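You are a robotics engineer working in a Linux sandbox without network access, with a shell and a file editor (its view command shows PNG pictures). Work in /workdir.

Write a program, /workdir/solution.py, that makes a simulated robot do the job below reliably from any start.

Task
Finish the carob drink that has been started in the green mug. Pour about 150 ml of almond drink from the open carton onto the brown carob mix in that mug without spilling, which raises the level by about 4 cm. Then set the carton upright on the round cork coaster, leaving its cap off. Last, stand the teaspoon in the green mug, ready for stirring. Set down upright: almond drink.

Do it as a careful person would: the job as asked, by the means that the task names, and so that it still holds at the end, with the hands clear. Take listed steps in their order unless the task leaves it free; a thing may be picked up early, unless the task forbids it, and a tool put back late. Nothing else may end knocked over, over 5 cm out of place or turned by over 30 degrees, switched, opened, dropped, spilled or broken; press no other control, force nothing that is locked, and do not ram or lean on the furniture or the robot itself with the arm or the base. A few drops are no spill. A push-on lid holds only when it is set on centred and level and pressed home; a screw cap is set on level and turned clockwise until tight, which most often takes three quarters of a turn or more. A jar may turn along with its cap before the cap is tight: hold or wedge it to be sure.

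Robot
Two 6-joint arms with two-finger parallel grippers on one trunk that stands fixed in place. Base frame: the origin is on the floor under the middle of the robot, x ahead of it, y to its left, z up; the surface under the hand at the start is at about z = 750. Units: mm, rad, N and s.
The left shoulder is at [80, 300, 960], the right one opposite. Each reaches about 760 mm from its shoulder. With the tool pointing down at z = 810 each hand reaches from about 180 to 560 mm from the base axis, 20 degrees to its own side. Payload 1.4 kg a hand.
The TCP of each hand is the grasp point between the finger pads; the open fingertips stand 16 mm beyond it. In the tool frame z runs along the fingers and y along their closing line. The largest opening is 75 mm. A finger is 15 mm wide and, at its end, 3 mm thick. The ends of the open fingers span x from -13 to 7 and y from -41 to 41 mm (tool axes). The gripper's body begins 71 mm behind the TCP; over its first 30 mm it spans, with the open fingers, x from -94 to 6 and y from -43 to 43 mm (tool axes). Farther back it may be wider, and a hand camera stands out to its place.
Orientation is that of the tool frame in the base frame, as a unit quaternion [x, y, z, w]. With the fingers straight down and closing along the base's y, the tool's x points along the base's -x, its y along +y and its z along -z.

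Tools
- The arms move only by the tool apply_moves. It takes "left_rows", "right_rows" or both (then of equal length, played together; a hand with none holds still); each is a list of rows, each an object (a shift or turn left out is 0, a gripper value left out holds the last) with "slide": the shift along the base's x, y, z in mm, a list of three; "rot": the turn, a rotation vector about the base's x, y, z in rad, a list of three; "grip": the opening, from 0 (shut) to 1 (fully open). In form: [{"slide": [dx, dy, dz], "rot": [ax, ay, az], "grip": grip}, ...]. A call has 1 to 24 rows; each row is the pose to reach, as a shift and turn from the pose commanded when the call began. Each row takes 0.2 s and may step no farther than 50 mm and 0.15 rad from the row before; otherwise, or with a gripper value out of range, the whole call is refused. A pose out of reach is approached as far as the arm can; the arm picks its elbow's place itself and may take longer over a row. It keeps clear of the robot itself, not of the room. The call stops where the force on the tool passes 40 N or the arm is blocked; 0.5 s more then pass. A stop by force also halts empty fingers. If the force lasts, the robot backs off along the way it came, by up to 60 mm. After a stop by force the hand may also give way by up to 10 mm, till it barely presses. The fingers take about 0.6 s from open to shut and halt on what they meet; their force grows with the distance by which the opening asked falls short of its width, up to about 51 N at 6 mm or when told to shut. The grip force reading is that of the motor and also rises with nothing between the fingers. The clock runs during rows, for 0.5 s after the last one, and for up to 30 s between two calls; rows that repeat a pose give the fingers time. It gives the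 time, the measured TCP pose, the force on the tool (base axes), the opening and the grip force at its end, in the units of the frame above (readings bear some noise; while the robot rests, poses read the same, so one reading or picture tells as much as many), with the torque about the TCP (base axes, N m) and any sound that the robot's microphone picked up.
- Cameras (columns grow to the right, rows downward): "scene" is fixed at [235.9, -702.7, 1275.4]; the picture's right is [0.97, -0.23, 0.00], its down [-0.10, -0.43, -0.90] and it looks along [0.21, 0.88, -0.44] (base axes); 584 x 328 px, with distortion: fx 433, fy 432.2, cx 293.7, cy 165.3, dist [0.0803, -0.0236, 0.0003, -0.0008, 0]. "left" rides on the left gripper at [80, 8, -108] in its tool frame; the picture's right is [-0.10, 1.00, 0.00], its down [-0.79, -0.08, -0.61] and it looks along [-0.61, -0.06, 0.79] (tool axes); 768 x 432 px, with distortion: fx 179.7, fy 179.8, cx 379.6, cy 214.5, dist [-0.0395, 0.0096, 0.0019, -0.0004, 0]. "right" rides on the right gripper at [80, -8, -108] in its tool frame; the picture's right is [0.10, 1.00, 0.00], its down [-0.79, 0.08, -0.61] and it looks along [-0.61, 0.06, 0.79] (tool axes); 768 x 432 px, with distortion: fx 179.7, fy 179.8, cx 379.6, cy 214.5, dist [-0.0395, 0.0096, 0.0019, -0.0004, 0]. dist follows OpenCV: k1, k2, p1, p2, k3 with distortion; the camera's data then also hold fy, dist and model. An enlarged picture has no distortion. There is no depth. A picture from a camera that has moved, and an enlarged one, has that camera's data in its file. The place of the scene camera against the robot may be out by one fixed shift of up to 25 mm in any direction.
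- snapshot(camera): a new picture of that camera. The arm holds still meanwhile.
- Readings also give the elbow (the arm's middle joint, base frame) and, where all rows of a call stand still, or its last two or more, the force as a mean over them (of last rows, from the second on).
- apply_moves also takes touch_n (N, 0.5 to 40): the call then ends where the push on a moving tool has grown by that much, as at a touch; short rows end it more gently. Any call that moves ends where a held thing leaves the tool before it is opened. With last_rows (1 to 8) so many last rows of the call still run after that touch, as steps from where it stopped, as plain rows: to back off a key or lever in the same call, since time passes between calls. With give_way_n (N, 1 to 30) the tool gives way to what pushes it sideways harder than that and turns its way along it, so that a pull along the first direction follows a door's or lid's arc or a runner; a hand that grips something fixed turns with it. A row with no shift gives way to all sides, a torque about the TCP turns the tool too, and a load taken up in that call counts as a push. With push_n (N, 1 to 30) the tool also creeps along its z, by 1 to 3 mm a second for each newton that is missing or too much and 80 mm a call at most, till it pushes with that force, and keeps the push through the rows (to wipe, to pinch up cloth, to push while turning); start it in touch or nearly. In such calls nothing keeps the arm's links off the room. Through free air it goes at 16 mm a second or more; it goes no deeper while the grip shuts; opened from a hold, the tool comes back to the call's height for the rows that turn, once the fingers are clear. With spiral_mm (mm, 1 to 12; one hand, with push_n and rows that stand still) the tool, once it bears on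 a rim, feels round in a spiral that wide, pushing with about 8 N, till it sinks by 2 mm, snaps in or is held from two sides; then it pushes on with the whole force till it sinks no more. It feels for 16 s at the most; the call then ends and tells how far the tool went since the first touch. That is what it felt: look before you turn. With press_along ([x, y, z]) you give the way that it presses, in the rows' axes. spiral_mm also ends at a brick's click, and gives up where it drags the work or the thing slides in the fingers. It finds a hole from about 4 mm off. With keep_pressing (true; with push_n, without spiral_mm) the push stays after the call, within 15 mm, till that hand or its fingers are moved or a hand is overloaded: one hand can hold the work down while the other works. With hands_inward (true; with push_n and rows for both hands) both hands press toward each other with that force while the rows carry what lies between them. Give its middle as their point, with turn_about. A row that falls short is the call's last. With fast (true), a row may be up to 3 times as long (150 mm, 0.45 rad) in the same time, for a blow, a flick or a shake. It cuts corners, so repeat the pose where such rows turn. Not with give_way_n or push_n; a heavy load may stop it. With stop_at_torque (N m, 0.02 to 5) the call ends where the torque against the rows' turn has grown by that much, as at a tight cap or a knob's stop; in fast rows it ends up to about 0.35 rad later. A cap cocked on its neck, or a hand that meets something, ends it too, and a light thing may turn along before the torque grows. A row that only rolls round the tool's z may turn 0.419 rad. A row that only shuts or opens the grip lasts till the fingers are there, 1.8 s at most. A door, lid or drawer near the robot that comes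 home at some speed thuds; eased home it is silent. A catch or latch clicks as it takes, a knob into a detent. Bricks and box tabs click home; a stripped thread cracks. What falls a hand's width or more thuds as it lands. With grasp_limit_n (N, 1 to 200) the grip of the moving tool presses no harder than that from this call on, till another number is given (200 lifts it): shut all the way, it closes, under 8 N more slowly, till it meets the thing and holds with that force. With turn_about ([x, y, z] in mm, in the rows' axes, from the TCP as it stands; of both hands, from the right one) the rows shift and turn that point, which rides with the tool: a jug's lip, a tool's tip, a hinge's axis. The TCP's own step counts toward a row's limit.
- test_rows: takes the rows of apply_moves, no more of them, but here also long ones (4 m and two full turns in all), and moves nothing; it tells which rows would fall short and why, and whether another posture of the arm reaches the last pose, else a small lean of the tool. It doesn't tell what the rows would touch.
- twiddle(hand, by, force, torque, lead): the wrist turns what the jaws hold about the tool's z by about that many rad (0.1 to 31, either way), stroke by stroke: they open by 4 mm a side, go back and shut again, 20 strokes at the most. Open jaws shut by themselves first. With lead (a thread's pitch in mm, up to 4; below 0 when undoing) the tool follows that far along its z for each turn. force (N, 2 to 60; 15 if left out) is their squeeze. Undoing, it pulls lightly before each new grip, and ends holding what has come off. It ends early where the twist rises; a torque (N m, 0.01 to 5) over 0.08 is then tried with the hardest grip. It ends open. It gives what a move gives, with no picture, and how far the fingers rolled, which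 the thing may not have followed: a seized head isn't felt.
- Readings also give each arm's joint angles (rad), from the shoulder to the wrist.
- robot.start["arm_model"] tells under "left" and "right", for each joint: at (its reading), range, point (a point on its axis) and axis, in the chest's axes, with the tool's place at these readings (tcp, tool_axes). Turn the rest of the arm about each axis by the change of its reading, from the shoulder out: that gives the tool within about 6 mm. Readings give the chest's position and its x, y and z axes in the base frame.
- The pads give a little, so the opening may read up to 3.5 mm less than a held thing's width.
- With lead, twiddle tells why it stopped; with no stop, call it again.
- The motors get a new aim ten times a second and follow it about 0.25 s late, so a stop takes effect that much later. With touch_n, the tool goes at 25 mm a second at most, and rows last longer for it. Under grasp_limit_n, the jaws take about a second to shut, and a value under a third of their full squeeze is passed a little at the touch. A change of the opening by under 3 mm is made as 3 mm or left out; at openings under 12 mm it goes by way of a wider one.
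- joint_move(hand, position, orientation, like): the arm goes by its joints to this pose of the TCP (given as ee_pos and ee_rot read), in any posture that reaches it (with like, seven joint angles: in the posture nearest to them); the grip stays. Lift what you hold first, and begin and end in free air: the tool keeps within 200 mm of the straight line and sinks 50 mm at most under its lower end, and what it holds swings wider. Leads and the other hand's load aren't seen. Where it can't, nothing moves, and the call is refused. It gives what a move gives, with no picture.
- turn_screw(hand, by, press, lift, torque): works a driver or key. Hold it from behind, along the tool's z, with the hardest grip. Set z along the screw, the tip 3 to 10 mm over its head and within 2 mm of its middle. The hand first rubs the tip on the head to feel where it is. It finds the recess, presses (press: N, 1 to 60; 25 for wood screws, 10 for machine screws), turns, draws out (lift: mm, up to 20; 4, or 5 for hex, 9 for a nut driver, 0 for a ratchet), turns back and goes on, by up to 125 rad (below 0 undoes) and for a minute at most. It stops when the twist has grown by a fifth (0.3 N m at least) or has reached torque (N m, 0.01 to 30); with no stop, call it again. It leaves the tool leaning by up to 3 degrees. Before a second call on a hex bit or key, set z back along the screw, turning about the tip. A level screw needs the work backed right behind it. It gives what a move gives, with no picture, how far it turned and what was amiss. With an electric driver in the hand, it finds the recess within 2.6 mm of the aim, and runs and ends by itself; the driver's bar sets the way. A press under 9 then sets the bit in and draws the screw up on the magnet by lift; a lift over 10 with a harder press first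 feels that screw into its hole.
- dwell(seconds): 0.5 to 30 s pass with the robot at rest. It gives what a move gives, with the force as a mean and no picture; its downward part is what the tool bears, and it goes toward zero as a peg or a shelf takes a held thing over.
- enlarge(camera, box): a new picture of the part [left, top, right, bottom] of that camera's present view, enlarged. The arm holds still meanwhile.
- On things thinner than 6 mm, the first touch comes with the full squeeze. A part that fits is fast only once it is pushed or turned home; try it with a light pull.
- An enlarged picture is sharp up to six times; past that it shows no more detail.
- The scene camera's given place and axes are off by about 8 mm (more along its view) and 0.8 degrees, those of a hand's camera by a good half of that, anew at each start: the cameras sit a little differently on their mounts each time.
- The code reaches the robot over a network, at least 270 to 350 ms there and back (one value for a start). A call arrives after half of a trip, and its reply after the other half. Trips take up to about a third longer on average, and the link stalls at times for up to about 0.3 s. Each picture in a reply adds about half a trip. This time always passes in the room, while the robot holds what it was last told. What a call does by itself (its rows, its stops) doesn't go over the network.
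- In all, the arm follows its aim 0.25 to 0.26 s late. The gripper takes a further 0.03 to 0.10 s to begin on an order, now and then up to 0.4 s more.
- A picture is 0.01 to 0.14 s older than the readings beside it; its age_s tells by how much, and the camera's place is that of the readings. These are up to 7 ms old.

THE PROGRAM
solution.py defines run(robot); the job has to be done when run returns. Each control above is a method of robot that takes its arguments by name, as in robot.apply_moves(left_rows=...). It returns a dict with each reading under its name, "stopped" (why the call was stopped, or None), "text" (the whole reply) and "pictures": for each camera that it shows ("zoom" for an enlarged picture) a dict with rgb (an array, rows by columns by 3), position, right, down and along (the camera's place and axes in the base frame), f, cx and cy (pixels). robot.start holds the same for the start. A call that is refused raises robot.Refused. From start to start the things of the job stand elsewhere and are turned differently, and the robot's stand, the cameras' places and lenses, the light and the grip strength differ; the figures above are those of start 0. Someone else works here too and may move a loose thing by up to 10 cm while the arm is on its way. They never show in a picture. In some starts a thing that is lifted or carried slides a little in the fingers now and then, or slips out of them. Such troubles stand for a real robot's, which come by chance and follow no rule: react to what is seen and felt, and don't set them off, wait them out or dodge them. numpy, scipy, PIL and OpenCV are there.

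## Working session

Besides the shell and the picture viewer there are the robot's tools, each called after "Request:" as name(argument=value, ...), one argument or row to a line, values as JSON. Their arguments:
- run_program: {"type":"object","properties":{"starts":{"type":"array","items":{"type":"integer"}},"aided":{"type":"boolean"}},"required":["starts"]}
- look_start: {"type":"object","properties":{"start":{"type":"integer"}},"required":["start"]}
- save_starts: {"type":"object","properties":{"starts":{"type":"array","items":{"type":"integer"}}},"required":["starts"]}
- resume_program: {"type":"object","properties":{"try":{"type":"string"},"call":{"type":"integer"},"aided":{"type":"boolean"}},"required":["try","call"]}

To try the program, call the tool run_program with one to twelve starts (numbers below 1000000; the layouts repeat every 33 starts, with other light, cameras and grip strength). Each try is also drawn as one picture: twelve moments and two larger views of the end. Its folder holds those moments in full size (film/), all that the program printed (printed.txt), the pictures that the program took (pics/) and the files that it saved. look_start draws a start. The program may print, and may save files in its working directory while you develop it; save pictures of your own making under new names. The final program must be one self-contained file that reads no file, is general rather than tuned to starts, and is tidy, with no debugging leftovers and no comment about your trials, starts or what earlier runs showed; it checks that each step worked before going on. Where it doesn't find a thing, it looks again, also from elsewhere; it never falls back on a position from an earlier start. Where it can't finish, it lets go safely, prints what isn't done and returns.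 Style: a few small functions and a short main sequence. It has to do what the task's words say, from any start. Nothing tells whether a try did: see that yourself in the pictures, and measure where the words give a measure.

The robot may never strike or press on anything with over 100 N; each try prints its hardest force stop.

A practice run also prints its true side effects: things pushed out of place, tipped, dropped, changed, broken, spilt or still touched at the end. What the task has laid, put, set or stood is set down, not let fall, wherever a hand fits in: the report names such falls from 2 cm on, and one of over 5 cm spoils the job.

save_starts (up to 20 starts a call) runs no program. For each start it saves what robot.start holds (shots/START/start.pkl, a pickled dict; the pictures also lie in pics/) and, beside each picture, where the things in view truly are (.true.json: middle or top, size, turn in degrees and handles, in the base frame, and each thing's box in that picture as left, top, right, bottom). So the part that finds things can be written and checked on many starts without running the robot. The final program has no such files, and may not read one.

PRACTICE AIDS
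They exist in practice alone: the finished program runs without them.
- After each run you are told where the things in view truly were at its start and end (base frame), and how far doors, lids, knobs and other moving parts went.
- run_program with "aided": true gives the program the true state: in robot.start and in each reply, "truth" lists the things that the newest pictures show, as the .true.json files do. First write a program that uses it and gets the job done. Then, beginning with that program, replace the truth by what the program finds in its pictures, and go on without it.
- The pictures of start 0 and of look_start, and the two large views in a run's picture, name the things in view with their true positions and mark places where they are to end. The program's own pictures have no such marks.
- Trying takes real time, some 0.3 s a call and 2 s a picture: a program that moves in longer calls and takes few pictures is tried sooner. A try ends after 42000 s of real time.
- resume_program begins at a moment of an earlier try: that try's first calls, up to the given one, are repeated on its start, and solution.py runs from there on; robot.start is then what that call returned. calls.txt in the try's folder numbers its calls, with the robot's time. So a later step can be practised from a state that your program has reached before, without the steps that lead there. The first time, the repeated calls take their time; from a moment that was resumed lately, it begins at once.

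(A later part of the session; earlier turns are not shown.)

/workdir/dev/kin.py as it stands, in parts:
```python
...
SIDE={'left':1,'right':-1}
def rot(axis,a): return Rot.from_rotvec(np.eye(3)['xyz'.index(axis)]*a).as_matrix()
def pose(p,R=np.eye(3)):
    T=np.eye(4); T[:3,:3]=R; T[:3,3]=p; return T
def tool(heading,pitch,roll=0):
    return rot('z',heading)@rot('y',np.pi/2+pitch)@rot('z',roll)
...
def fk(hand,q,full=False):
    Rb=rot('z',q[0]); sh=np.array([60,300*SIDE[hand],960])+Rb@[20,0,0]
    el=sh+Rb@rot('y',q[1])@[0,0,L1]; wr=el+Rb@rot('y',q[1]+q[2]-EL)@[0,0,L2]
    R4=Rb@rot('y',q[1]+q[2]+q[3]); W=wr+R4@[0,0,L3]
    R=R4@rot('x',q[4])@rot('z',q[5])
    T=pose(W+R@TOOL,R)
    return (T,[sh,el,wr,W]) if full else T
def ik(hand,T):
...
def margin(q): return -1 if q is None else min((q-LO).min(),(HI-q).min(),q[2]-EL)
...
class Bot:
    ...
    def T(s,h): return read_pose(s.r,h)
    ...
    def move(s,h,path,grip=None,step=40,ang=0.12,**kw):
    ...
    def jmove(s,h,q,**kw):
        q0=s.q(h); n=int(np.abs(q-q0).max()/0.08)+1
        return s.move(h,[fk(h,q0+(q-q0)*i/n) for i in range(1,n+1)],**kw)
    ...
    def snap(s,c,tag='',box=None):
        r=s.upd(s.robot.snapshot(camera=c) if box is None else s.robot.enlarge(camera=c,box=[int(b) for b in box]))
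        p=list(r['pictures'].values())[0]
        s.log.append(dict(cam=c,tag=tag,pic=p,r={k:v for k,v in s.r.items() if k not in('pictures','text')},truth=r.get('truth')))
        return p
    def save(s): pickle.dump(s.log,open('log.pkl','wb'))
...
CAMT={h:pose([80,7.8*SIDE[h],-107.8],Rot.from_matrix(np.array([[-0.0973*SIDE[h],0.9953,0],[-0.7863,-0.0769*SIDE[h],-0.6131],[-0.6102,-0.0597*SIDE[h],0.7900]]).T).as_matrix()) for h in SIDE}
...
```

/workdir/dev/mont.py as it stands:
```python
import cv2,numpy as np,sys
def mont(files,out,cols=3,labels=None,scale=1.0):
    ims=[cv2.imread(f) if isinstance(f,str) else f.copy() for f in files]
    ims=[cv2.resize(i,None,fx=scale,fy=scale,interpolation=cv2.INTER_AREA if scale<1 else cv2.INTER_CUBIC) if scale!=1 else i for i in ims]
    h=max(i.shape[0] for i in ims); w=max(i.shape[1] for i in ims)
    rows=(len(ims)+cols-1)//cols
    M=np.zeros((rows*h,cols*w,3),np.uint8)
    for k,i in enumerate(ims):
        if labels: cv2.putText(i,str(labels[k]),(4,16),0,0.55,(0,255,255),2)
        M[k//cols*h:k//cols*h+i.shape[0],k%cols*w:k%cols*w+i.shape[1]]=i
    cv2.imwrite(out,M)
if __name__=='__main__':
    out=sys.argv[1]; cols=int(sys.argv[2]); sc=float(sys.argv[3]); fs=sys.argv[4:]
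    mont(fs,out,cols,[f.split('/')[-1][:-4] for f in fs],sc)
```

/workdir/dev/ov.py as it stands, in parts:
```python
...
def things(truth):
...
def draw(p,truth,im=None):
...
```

View /workdir/dev/m.png

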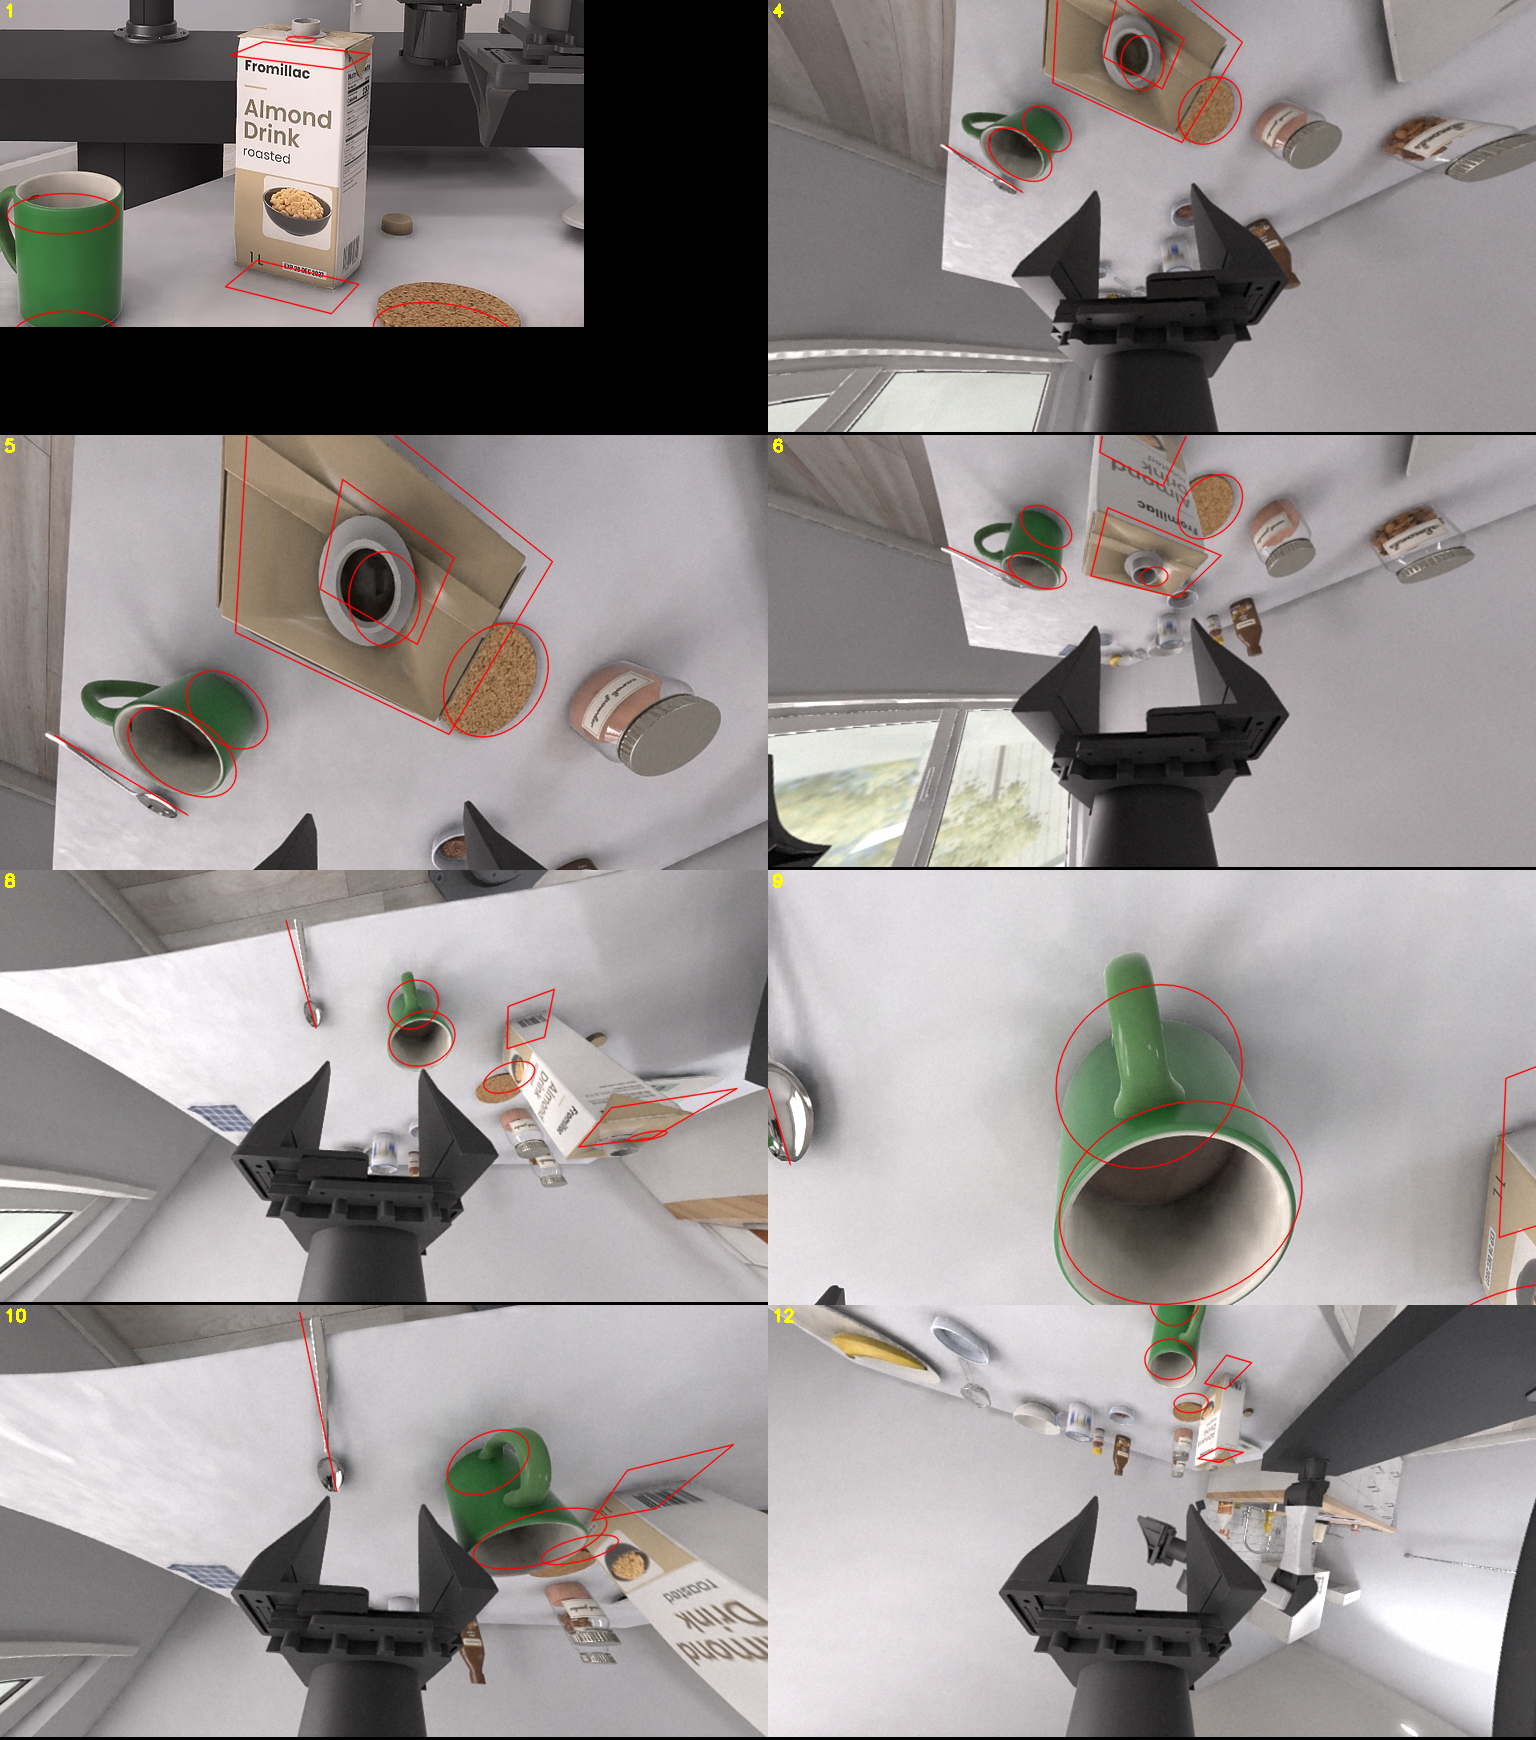

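```bash
cd /workdir; cat > dev/lay.py <<'E'
import json,numpy as np
def layout(s):
    th={}
    for c in ['scene','left','right']:
        for t in json.load(open(f'shots/{s%33}/pics/000_{c}.true.json'))['things']: th[(t['name'],tuple(t['centre']))]=t
    return list(th.values())
E
cat > dev/feas.py <<'E'
import sys; sys.path.insert(0,'dev')
from ov import *
from lay import layout
D=np.radians
def grasp_in_carton(th,d,dh): return pose([d-45,0,191-dh],tool(0,D(th)))
def ok(T,h='left'):
    q=ik(h,T); m=margin(q)
    if m<0.05: return False
    for P in ([80,0,-108],[-44,0,-166],[-44,0,-100],[0,0,-70]):
        X=T[:3,3]+T[:3,:3]@P
        if X[0]<150+30 and X[2]<905+40: return False
    return True
for s in range(33):
    o=things(layout(s)); x,y,a=o['carton']; out=[]
    for th,d,dh in [(5,40,75),(12,38,78),(20,35,70),(30,30,62),(45,28,50),(60,30,45)]:
        G=grasp_in_carton(th,d,dh); n=''
        for k in (0,1):
            C=pose([x,y,750],rot('z',a+k*np.pi)); T=C@G
            back=C@pose([-d-35,0,10])@G; 
            n+= ('G' if ok(back) else 'g') if ok(T) and ok(pose([0,0,30])@T) else '-'
        pl=sum(ok(pose(o['coaster'],rot('z',b))@G) for b in D(np.arange(-180,180,10)))
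        po=0
        for b in D(np.arange(-180,180,10)):
            if all(ok(pose(o['mug']+[0,0,z],rot('z',b)@rot('x',D(t)))@pose([0,0,-203])@G) for t,z in [(40,110),(65,70),(95,60)]): po+=1
        out.append(f'{th}:{n} {po:2d} {pl:2d}')
    rel=(np.degrees(a-np.arctan2(y-300,x-60))+90)%180-90
    print(f'{s:2d} r={np.hypot(x-60,y-300):.0f} rel={rel:4.0f} |',' | '.join(out))
E
python3 dev/feas.py
```

```text
 0 r=301 rel= -56 | 5:g-  1 14 | 12:g-  1 15 | 20:g-  0 15 | 30:G-  0 15 | 45:G-  0 14 | 60:G-  0 12
 1 r=398 rel=  77 | 5:--  6 14 | 12:--  6 14 | 20:g-  4 14 | 30:g-  3 14 | 45:G-  1 12 | 60:G-  0  8
 2 r=418 rel=  -3 | 5:-- 13 14 | 12:-g 14 15 | 20:-G 13 15 | 30:-G 12 14 | 45:-G 11 13 | 60:-G 10 11
 3 r=348 rel= -85 | 5:--  9 13 | 12:--  9 12 | 20:--  9 11 | 30:--  7 10 | 45:g-  6  6 | 60:Gg  6  0
 4 r=423 rel= -53 | 5:-G  3  9 | 12:-G  3 15 | 20:-G  1 16 | 30:-G  0 17 | 45:-G  0 18 | 60:-G  0 20
 5 r=335 rel= -31 | 5:--  3 14 | 12:G-  3 15 | 20:G-  2 15 | 30:G-  0 15 | 45:G-  0 14 | 60:G-  0 12
 6 r=390 rel=   1 | 5:--  3 15 | 12:g-  3 15 | 20:g-  2 15 | 30:G-  0 15 | 45:G-  0 15 | 60:G-  0 13
 7 r=374 rel=  70 | 5:--  0 15 | 12:--  0 15 | 20:g-  0 15 | 30:G-  0 17 | 45:G-  0 17 | 60:G-  0 17
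 8 r=356 rel= -28 | 5:-- 13 14 | 12:-G 14 15 | 20:-G 13 16 | 30:-G 13 16 | 45:-G 12 17 | 60:-G 11 18
 9 r=312 rel= -32 | 5:-- 14 15 | 12:G- 13 15 | 20:G- 14 15 | 30:G- 12 14 | 45:G- 12 13 | 60:G- 11 10
10 r=414 rel= -33 | 5:-G 14 10 | 12:-G 13 10 | 20:-G 13  8 | 30:-G 12  6 | 45:-G 12  0 | 60:-G 11  0
11 r=501 rel=  89 | 5:--  7 15 | 12:--  4 13 | 20:--  4 13 | 30:--  3 13 | 45:--  1 11 | 60:--  0  1
12 r=525 rel=  35 | 5:-G  6 13 | 12:-G  4 12 | 20:-G  4 12 | 30:-G  3 10 | 45:-G  1  7 | 60:-G  0  0
13 r=420 rel=  75 | 5:-- 13 14 | 12:-- 14 15 | 20:-g 13 16 | 30:-G 13 16 | 45:-G 12 16 | 60:-G 11 14
14 r=320 rel= -33 | 5:-- 14 14 | 12:-G 13 15 | 20:-G 13 16 | 30:-G 13 16 | 45:-G 12 16 | 60:-G 11 17
15 r=380 rel= -32 | 5:--  6 15 | 12:-G  7 15 | 20:-G  4 15 | 30:-G  3 15 | 45:-G  1 14 | 60:-G  0 12
16 r=322 rel= -11 | 5:--  2 14 | 12:--  1 14 | 20:--  0 14 | 30:g-  0 14 | 45:g-  0 14 | 60:G-  0 10
17 r=369 rel=  -4 | 5:-- 11  6 | 12:-- 12 14 | 20:g- 12 15 | 30:G- 12 17 | 45:G-  9 19 | 60:G- 11 21
18 r=338 rel=  59 | 5:-g  3 14 | 12:-g  3 14 | 20:-g  2 13 | 30:-G  0 13 | 45:-G  0 11 | 60:-G  0  4
19 r=351 rel=  36 | 5:--  7 15 | 12:G-  7 15 | 20:G-  7 16 | 30:G-  4 16 | 45:G-  3 17 | 60:G-  2 17
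20 r=398 rel= -75 | 5:--  0 14 | 12:--  0 14 | 20:g-  0 14 | 30:g-  0 13 | 45:G-  0 12 | 60:G-  0  7
21 r=402 rel= -17 | 5:--  3 15 | 12:-G  3 15 | 20:-G  1 15 | 30:-G  0 15 | 45:-G  0 13 | 60:-G  0  9
22 r=359 rel= -14 | 5:--  3 15 | 12:g-  3 15 | 20:g-  2 15 | 30:G-  0 15 | 45:G-  0 15 | 60:G-  0 13
23 r=357 rel=  38 | 5:-- 14 15 | 12:-G 13 15 | 20:-G 13 15 | 30:-G 12 15 | 45:-G 12 15 | 60:-G 11 15
24 r=419 rel=  82 | 5:-- 13 14 | 12:-- 13 14 | 20:-- 12 14 | 30:g- 11 14 | 45:G- 11 12 | 60:G-  9  8
25 r=431 rel= -17 | 5:--  1 15 | 12:-G  0 15 | 20:-G  0 15 | 30:-G  0 15 | 45:-G  0 14 | 60:-G  0 12
26 r=376 rel= -84 | 5:--  7 15 | 12:--  6 15 | 20:--  4 15 | 30:--  4 17 | 45:-g  1 17 | 60:gG  0 17
27 r=432 rel=   6 | 5:-- 12 15 | 12:G- 13 15 | 20:G- 13 15 | 30:G- 13 15 | 45:G- 11 13 | 60:G- 11 11
28 r=492 rel= -15 | 5:g- 13 14 | 12:G- 14 13 | 20:G- 13 12 | 30:G- 13 11 | 45:G- 11  8 | 60:G- 11  0
29 r=333 rel= -89 | 5:--  8  6 | 12:--  8 15 | 20:--  8 15 | 30:--  5 17 | 45:gg  4 19 | 60:GG  4 21
30 r=332 rel= -58 | 5:-g  3 14 | 12:-g  3 15 | 20:-g  2 16 | 30:-G  0 16 | 45:-G  0 15 | 60:-G  0 14
31 r=357 rel=  55 | 5:g-  0  7 | 12:G-  0 14 | 20:G-  0 16 | 30:G-  0 16 | 45:G-  0 18 | 60:G-  0 20
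32 r=587 rel= -81 | 5:-- 13 13 | 12:-- 14 12 | 20:-- 13 11 | 30:-- 13 10 | 45:-- 12  5 | 60:-- 12  0
```

```bash
cd /workdir; cat > dev/e2.py <<'E'
HANDP=np.array([[0,41,16],[0,-41,16],[6,75,-60],[6,-75,-60],[-94,75,-60],[-94,-75,-60],[95,0,-108],[-44,0,-166]])
def objs(truth):
    d={t['name']:t for t in truth}; t=d['mug']; a=np.radians(t['yaw'])
    return np.array([t['centre'][0]-18.5*np.cos(a),t['centre'][1]-18.5*np.sin(a),845]),np.array(d['coaster']['centre']),np.array(d['almond drink carton']['centre'][:2]+[941])
def clear(h,q,C):
    T,J=fk(h,q,True); P=np.r_[HANDP@T[:3,:3].T+T[:3,3],np.array(J[2:])-[0,0,40]]
    near=np.hypot(*(P[:,:2]-C[:2]).T)<150
    return (P[:,2]>np.where(near,985,np.where((P[:,0]<220)|(P[:,0]>700),960,890))).all() and P[:,0].max()<780 and P[:,0].min()>130 and (P[:,1]*SIDE[h]>-200).all() and (P[:,1]*SIDE[h]<620).all()
def visible(h,T,X):
    C=T@CAMT[h]; Y=(X-C[:3,3])@C[:3,:3]
    if Y[2]<60: return False
    u,v=Y[:2]/Y[2]
    return abs(u)<1.5 and -0.95<v<0.9 and (v<-0.25 or abs(u)>1.05) and (X-C[:3,3])[2]<-0.4*np.linalg.norm(Y)
def run(robot):
    b=Bot(robot); rng=np.random.default_rng(int(robot.start['left_ee_pos'][1]*10))
    for h in SIDE:
        T=b.T(h); b.move(h,pose([T[0,3],T[1,3],990],T[:3,:3]))
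        b.move(h,pose([T[0,3],T[1,3],1070],tool(0,1.15)))
    b.snap('left','start'); b.snap('right','start')
    M,K,C=objs(b.truth)
    for h in SIDE:
        o='left' if h=='right' else 'right'
        b.jmove(o,ik(o,pose([300,550*SIDE[o],1080],tool(0.8*SIDE[o],1.1))))
        n=0
        for it in range(200000):
            q=rng.uniform([-1.2,-0.4,0.5,-1.4,-1.3,-1.9],[1.2,1.4,2.6,1.45,1.3,1.9]); T=fk(h,q)
            v=[visible(h,T,X) for X in (M,K,C)]
            if sum(v)<3-(it>60000) or not clear(h,q,C): continue
            q0=b.q(h)
            if not all(clear(h,q0+(q-q0)*t,C) for t in np.linspace(0.15,1,12)): continue
            b.jmove(h,q); b.snap(h,'cal'); n+=1
            if n>=14: break
        b.jmove(h,ik(h,pose([350,300*SIDE[h],1120],tool(0,0.9))))
    b.save()
E
cat dev/kin.py dev/e2.py > solution.py
```

```text
(no output)
```

Request:
run_program(
  starts=[3,8,14,21],
  aided=true,
)

```text
start 3: the program ran to its end; ended at 174 s after 71 calls; force stops 0; side effects: none; picture: runs/005_start3/film.png
truly, at the start (base frame, mm): almond drink carton middle [396.0, 209.0, 851.0], turned -100.0 degrees; mug middle [448.0, -50.0, 797.0], turned -113.0 degrees; coaster middle [660.0, 38.0, 753.0], turned -78.0 degrees; teaspoon middle [601.0, -215.0, 757.0], turned 77.0 degrees; lid middle [450.0, 370.0, 755.0], turned -90.0 degrees; kitchen scale tare button middle [572.0, 491.0, 769.0], slid to -0.0 (shut 0.0, open 2.0); lid middle [735.0, 300.0, 849.0], turned -75.0 degrees; carob jar middle [735.0, 300.0, 801.0], turned -75.0 degrees; kitchen scale middle [655.0, 550.0, 759.0], turned -87.0 degrees; small dish middle [735.0, -320.0, 763.0], turned -90.0 degrees; napkin middle [661.0, -526.0, 752.0], its own corners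 [[589.0, -441.0, 751.0], [586.0, -453.0, 752.0], [594.0, -450.0, 753.0], [596.0, -449.0, 755.0]], 27% lying open; small dish middle [775.0, 65.0, 763.0], turned -90.0 degrees
truly, at the end (base frame, mm): almond drink carton middle [396.0, 209.0, 851.0], turned -100.0 degrees; mug middle [448.0, -50.0, 797.0], turned -113.0 degrees; coaster middle [660.0, 38.0, 753.0], turned -78.0 degrees; teaspoon middle [601.0, -215.0, 757.0], turned 77.0 degrees; lid middle [450.0, 370.0, 755.0], turned -90.0 degrees; kitchen scale tare button middle [572.0, 491.0, 769.0], slid to -0.0 (shut 0.0, open 2.0)
truly, parts that move: kitchen scale tare button slides from 0 (shut) to 2 (open) mm: -0 at the start, -0 to -0 on the way, -0 at the end
!! left hand out of reach, approached as far as the arm can row 2 (row 2: joint 4 at its end (1 is at the shoulder); short by 25.0 mm and 0.0 rad)

start 8: the program ran to its end; ended at 166 s after 73 calls; force stops 0; side effects: none; picture: runs/005_start8/film.png
truly, at the start (base frame, mm): almond drink carton middle [363.0, 113.0, 851.0], turned 120.0 degrees; mug middle [526.0, 4.0, 797.0], turned 93.0 degrees; coaster middle [526.0, 279.0, 753.0], turned 5.0 degrees; teaspoon middle [359.0, -100.0, 757.0], turned 44.0 degrees; lid middle [350.0, 320.0, 755.0], turned -90.0 degrees; kitchen scale tare button middle [472.0, 441.0, 769.0], slid to -0.0 (shut 0.0, open 2.0); kitchen scale middle [555.0, 500.0, 759.0], turned -87.0 degrees; lid middle [675.0, 275.0, 849.0], turned -75.0 degrees; carob jar middle [675.0, 275.0, 801.0], turned -75.0 degrees; small dish middle [675.0, -345.0, 763.0], turned -90.0 degrees; napkin middle [561.0, -576.0, 752.0], its own corners [[489.0, -491.0, 751.0], [486.0, -503.0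, 752.0], [494.0, -500.0, 753.0], [496.0, -499.0, 755.0]], 27% lying open; small dish middle [715.0, 40.0, 763.0], turned -90.0 degrees
truly, at the end (base frame, mm): almond drink carton middle [363.0, 113.0, 851.0], turned 120.0 degrees; mug middle [526.0, 4.0, 797.0], turned 93.0 degrees; coaster middle [526.0, 279.0, 753.0], turned 5.0 degrees; teaspoon middle [359.0, -100.0, 757.0], turned 44.0 degrees; kitchen scale tare button middle [472.0, 441.0, 769.0], slid to -0.0 (shut 0.0, open 2.0); lid middle [350.0, 320.0, 755.0], turned -90.0 degrees; kitchen scale middle [555.0, 500.0, 759.0], turned -87.0 degrees
truly, parts that move: kitchen scale tare button slides from 0 (shut) to 2 (open) mm: -0 at the start, -0 to -0 on the way, -0 at the end

start 14: the program ran to its end; ended at 190 s after 76 calls; force stops 0; side effects: none; picture: runs/005_start14/film.png
truly, at the start (base frame, mm): almond drink carton middle [370.0, 220.0, 851.0], turned 133.0 degrees; mug middle [557.0, -4.0, 797.0], turned -145.0 degrees; coaster middle [549.0, 241.0, 753.0], turned -49.0 degrees; teaspoon middle [515.0, -173.0, 757.0], turned -144.0 degrees; lid middle [400.0, 320.0, 755.0], turned -90.0 degrees; kitchen scale tare button middle [522.0, 441.0, 769.0], slid to -0.0 (shut 0.0, open 2.0); lid middle [685.0, 310.0, 849.0], turned -75.0 degrees; carob jar middle [685.0, 310.0, 801.0], turned -75.0 degrees; kitchen scale middle [605.0, 500.0, 759.0], turned -87.0 degrees; small dish middle [685.0, -310.0, 763.0], turned -90.0 degrees; small dish middle [725.0, 75.0, 763.0], turned -90.0 degrees; napkin middle [611.0, -576.0, 752.0], its own corners [[539.0, -491.0, 751.0], [536.0, -503.0, 752.0], [544.0, -500.0, 753.0], [546.0, -499.0, 755.0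]], 27% lying open; lid middle [900.0, 465.0, 859.0], turned -82.0 degrees; almonds jar middle [900.0, 465.0, 806.0], turned -82.0 degrees
truly, at the end (base frame, mm): almond drink carton middle [370.0, 220.0, 851.0], turned 133.0 degrees; mug middle [557.0, -4.0, 797.0], turned -145.0 degrees; coaster middle [549.0, 241.0, 753.0], turned -49.0 degrees; teaspoon middle [515.0, -173.0, 757.0], turned -144.0 degrees; kitchen scale tare button middle [522.0, 441.0, 769.0], slid to -0.0 (shut 0.0, open 2.0); lid middle [400.0, 320.0, 755.0], turned -90.0 degrees; kitchen scale middle [605.0, 500.0, 759.0], turned -87.0 degrees
truly, parts that move: kitchen scale tare button slides from 0 (shut) to 2 (open) mm: -0 at the start, -0 to -0 on the way, -0 at the end
!! left hand out of reach, approached as far as the arm can row 2 (row 2: joint 4 at its end (1 is at the shoulder); short by 24.0 mm and 0.0 rad)

start 21: the program ran to its end; ended at 189 s after 76 calls; force stops 0; side effects: none; picture: runs/005_start21/film.png
truly, at the start (base frame, mm): almond drink carton middle [461.0, 271.0, 851.0], turned 159.0 degrees; mug middle [426.0, 38.0, 797.0], turned 45.0 degrees; coaster middle [592.0, 109.0, 753.0], turned 69.0 degrees; teaspoon middle [313.0, -229.0, 757.0], turned -146.0 degrees; lid middle [400.0, 420.0, 755.0], turned -90.0 degrees; napkin middle [611.0, -476.0, 752.0], its own corners [[539.0, -391.0, 751.0], [536.0, -403.0, 752.0], [544.0, -400.0, 753.0], [546.0, -399.0, 755.0]], 27% lying open; small dish middle [685.0, -294.0, 763.0], turned -90.0 degrees; lid middle [685.0, 326.0, 849.0], turned -75.0 degrees; carob jar middle [685.0, 326.0, 801.0], turned -75.0 degrees; kitchen scale middle [605.0, 600.0, 759.0], turned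 -87.0 degrees
truly, at the end (base frame, mm): almond drink carton middle [461.0, 271.0, 851.0], turned 159.0 degrees; mug middle [426.0, 38.0, 797.0], turned 45.0 degrees; coaster middle [592.0, 109.0, 753.0], turned 69.0 degrees; teaspoon middle [313.0, -229.0, 757.0], turned -146.0 degrees; lid middle [400.0, 420.0, 755.0], turned -90.0 degrees; kitchen scale tare button middle [522.0, 541.0, 769.0], slid to -0.0 (shut 0.0, open 2.0); kitchen scale middle [605.0, 600.0, 759.0], turned -87.0 degrees
truly, parts that move: kitchen scale tare button slides from 0 (shut) to 2 (open) mm: -0 at the start, -0 to -0 on the way, -0 at the end
```

```bash
cd /workdir; df -h . | tail -1; python3 - <<'E'
import sys; sys.path.insert(0,'dev')
from ov import *
log=pickle.load(open('runs/005_start3/log.pkl','rb')); print(len(log))
from lay import layout
mont([draw(e['pic'],layout(3)) for e in log[:30:2]],'dev/m.png',3,list(range(0,30,2)),0.75)
E
```

```text
/dev/vda        252G  1.7G   80G   3% /
30
```

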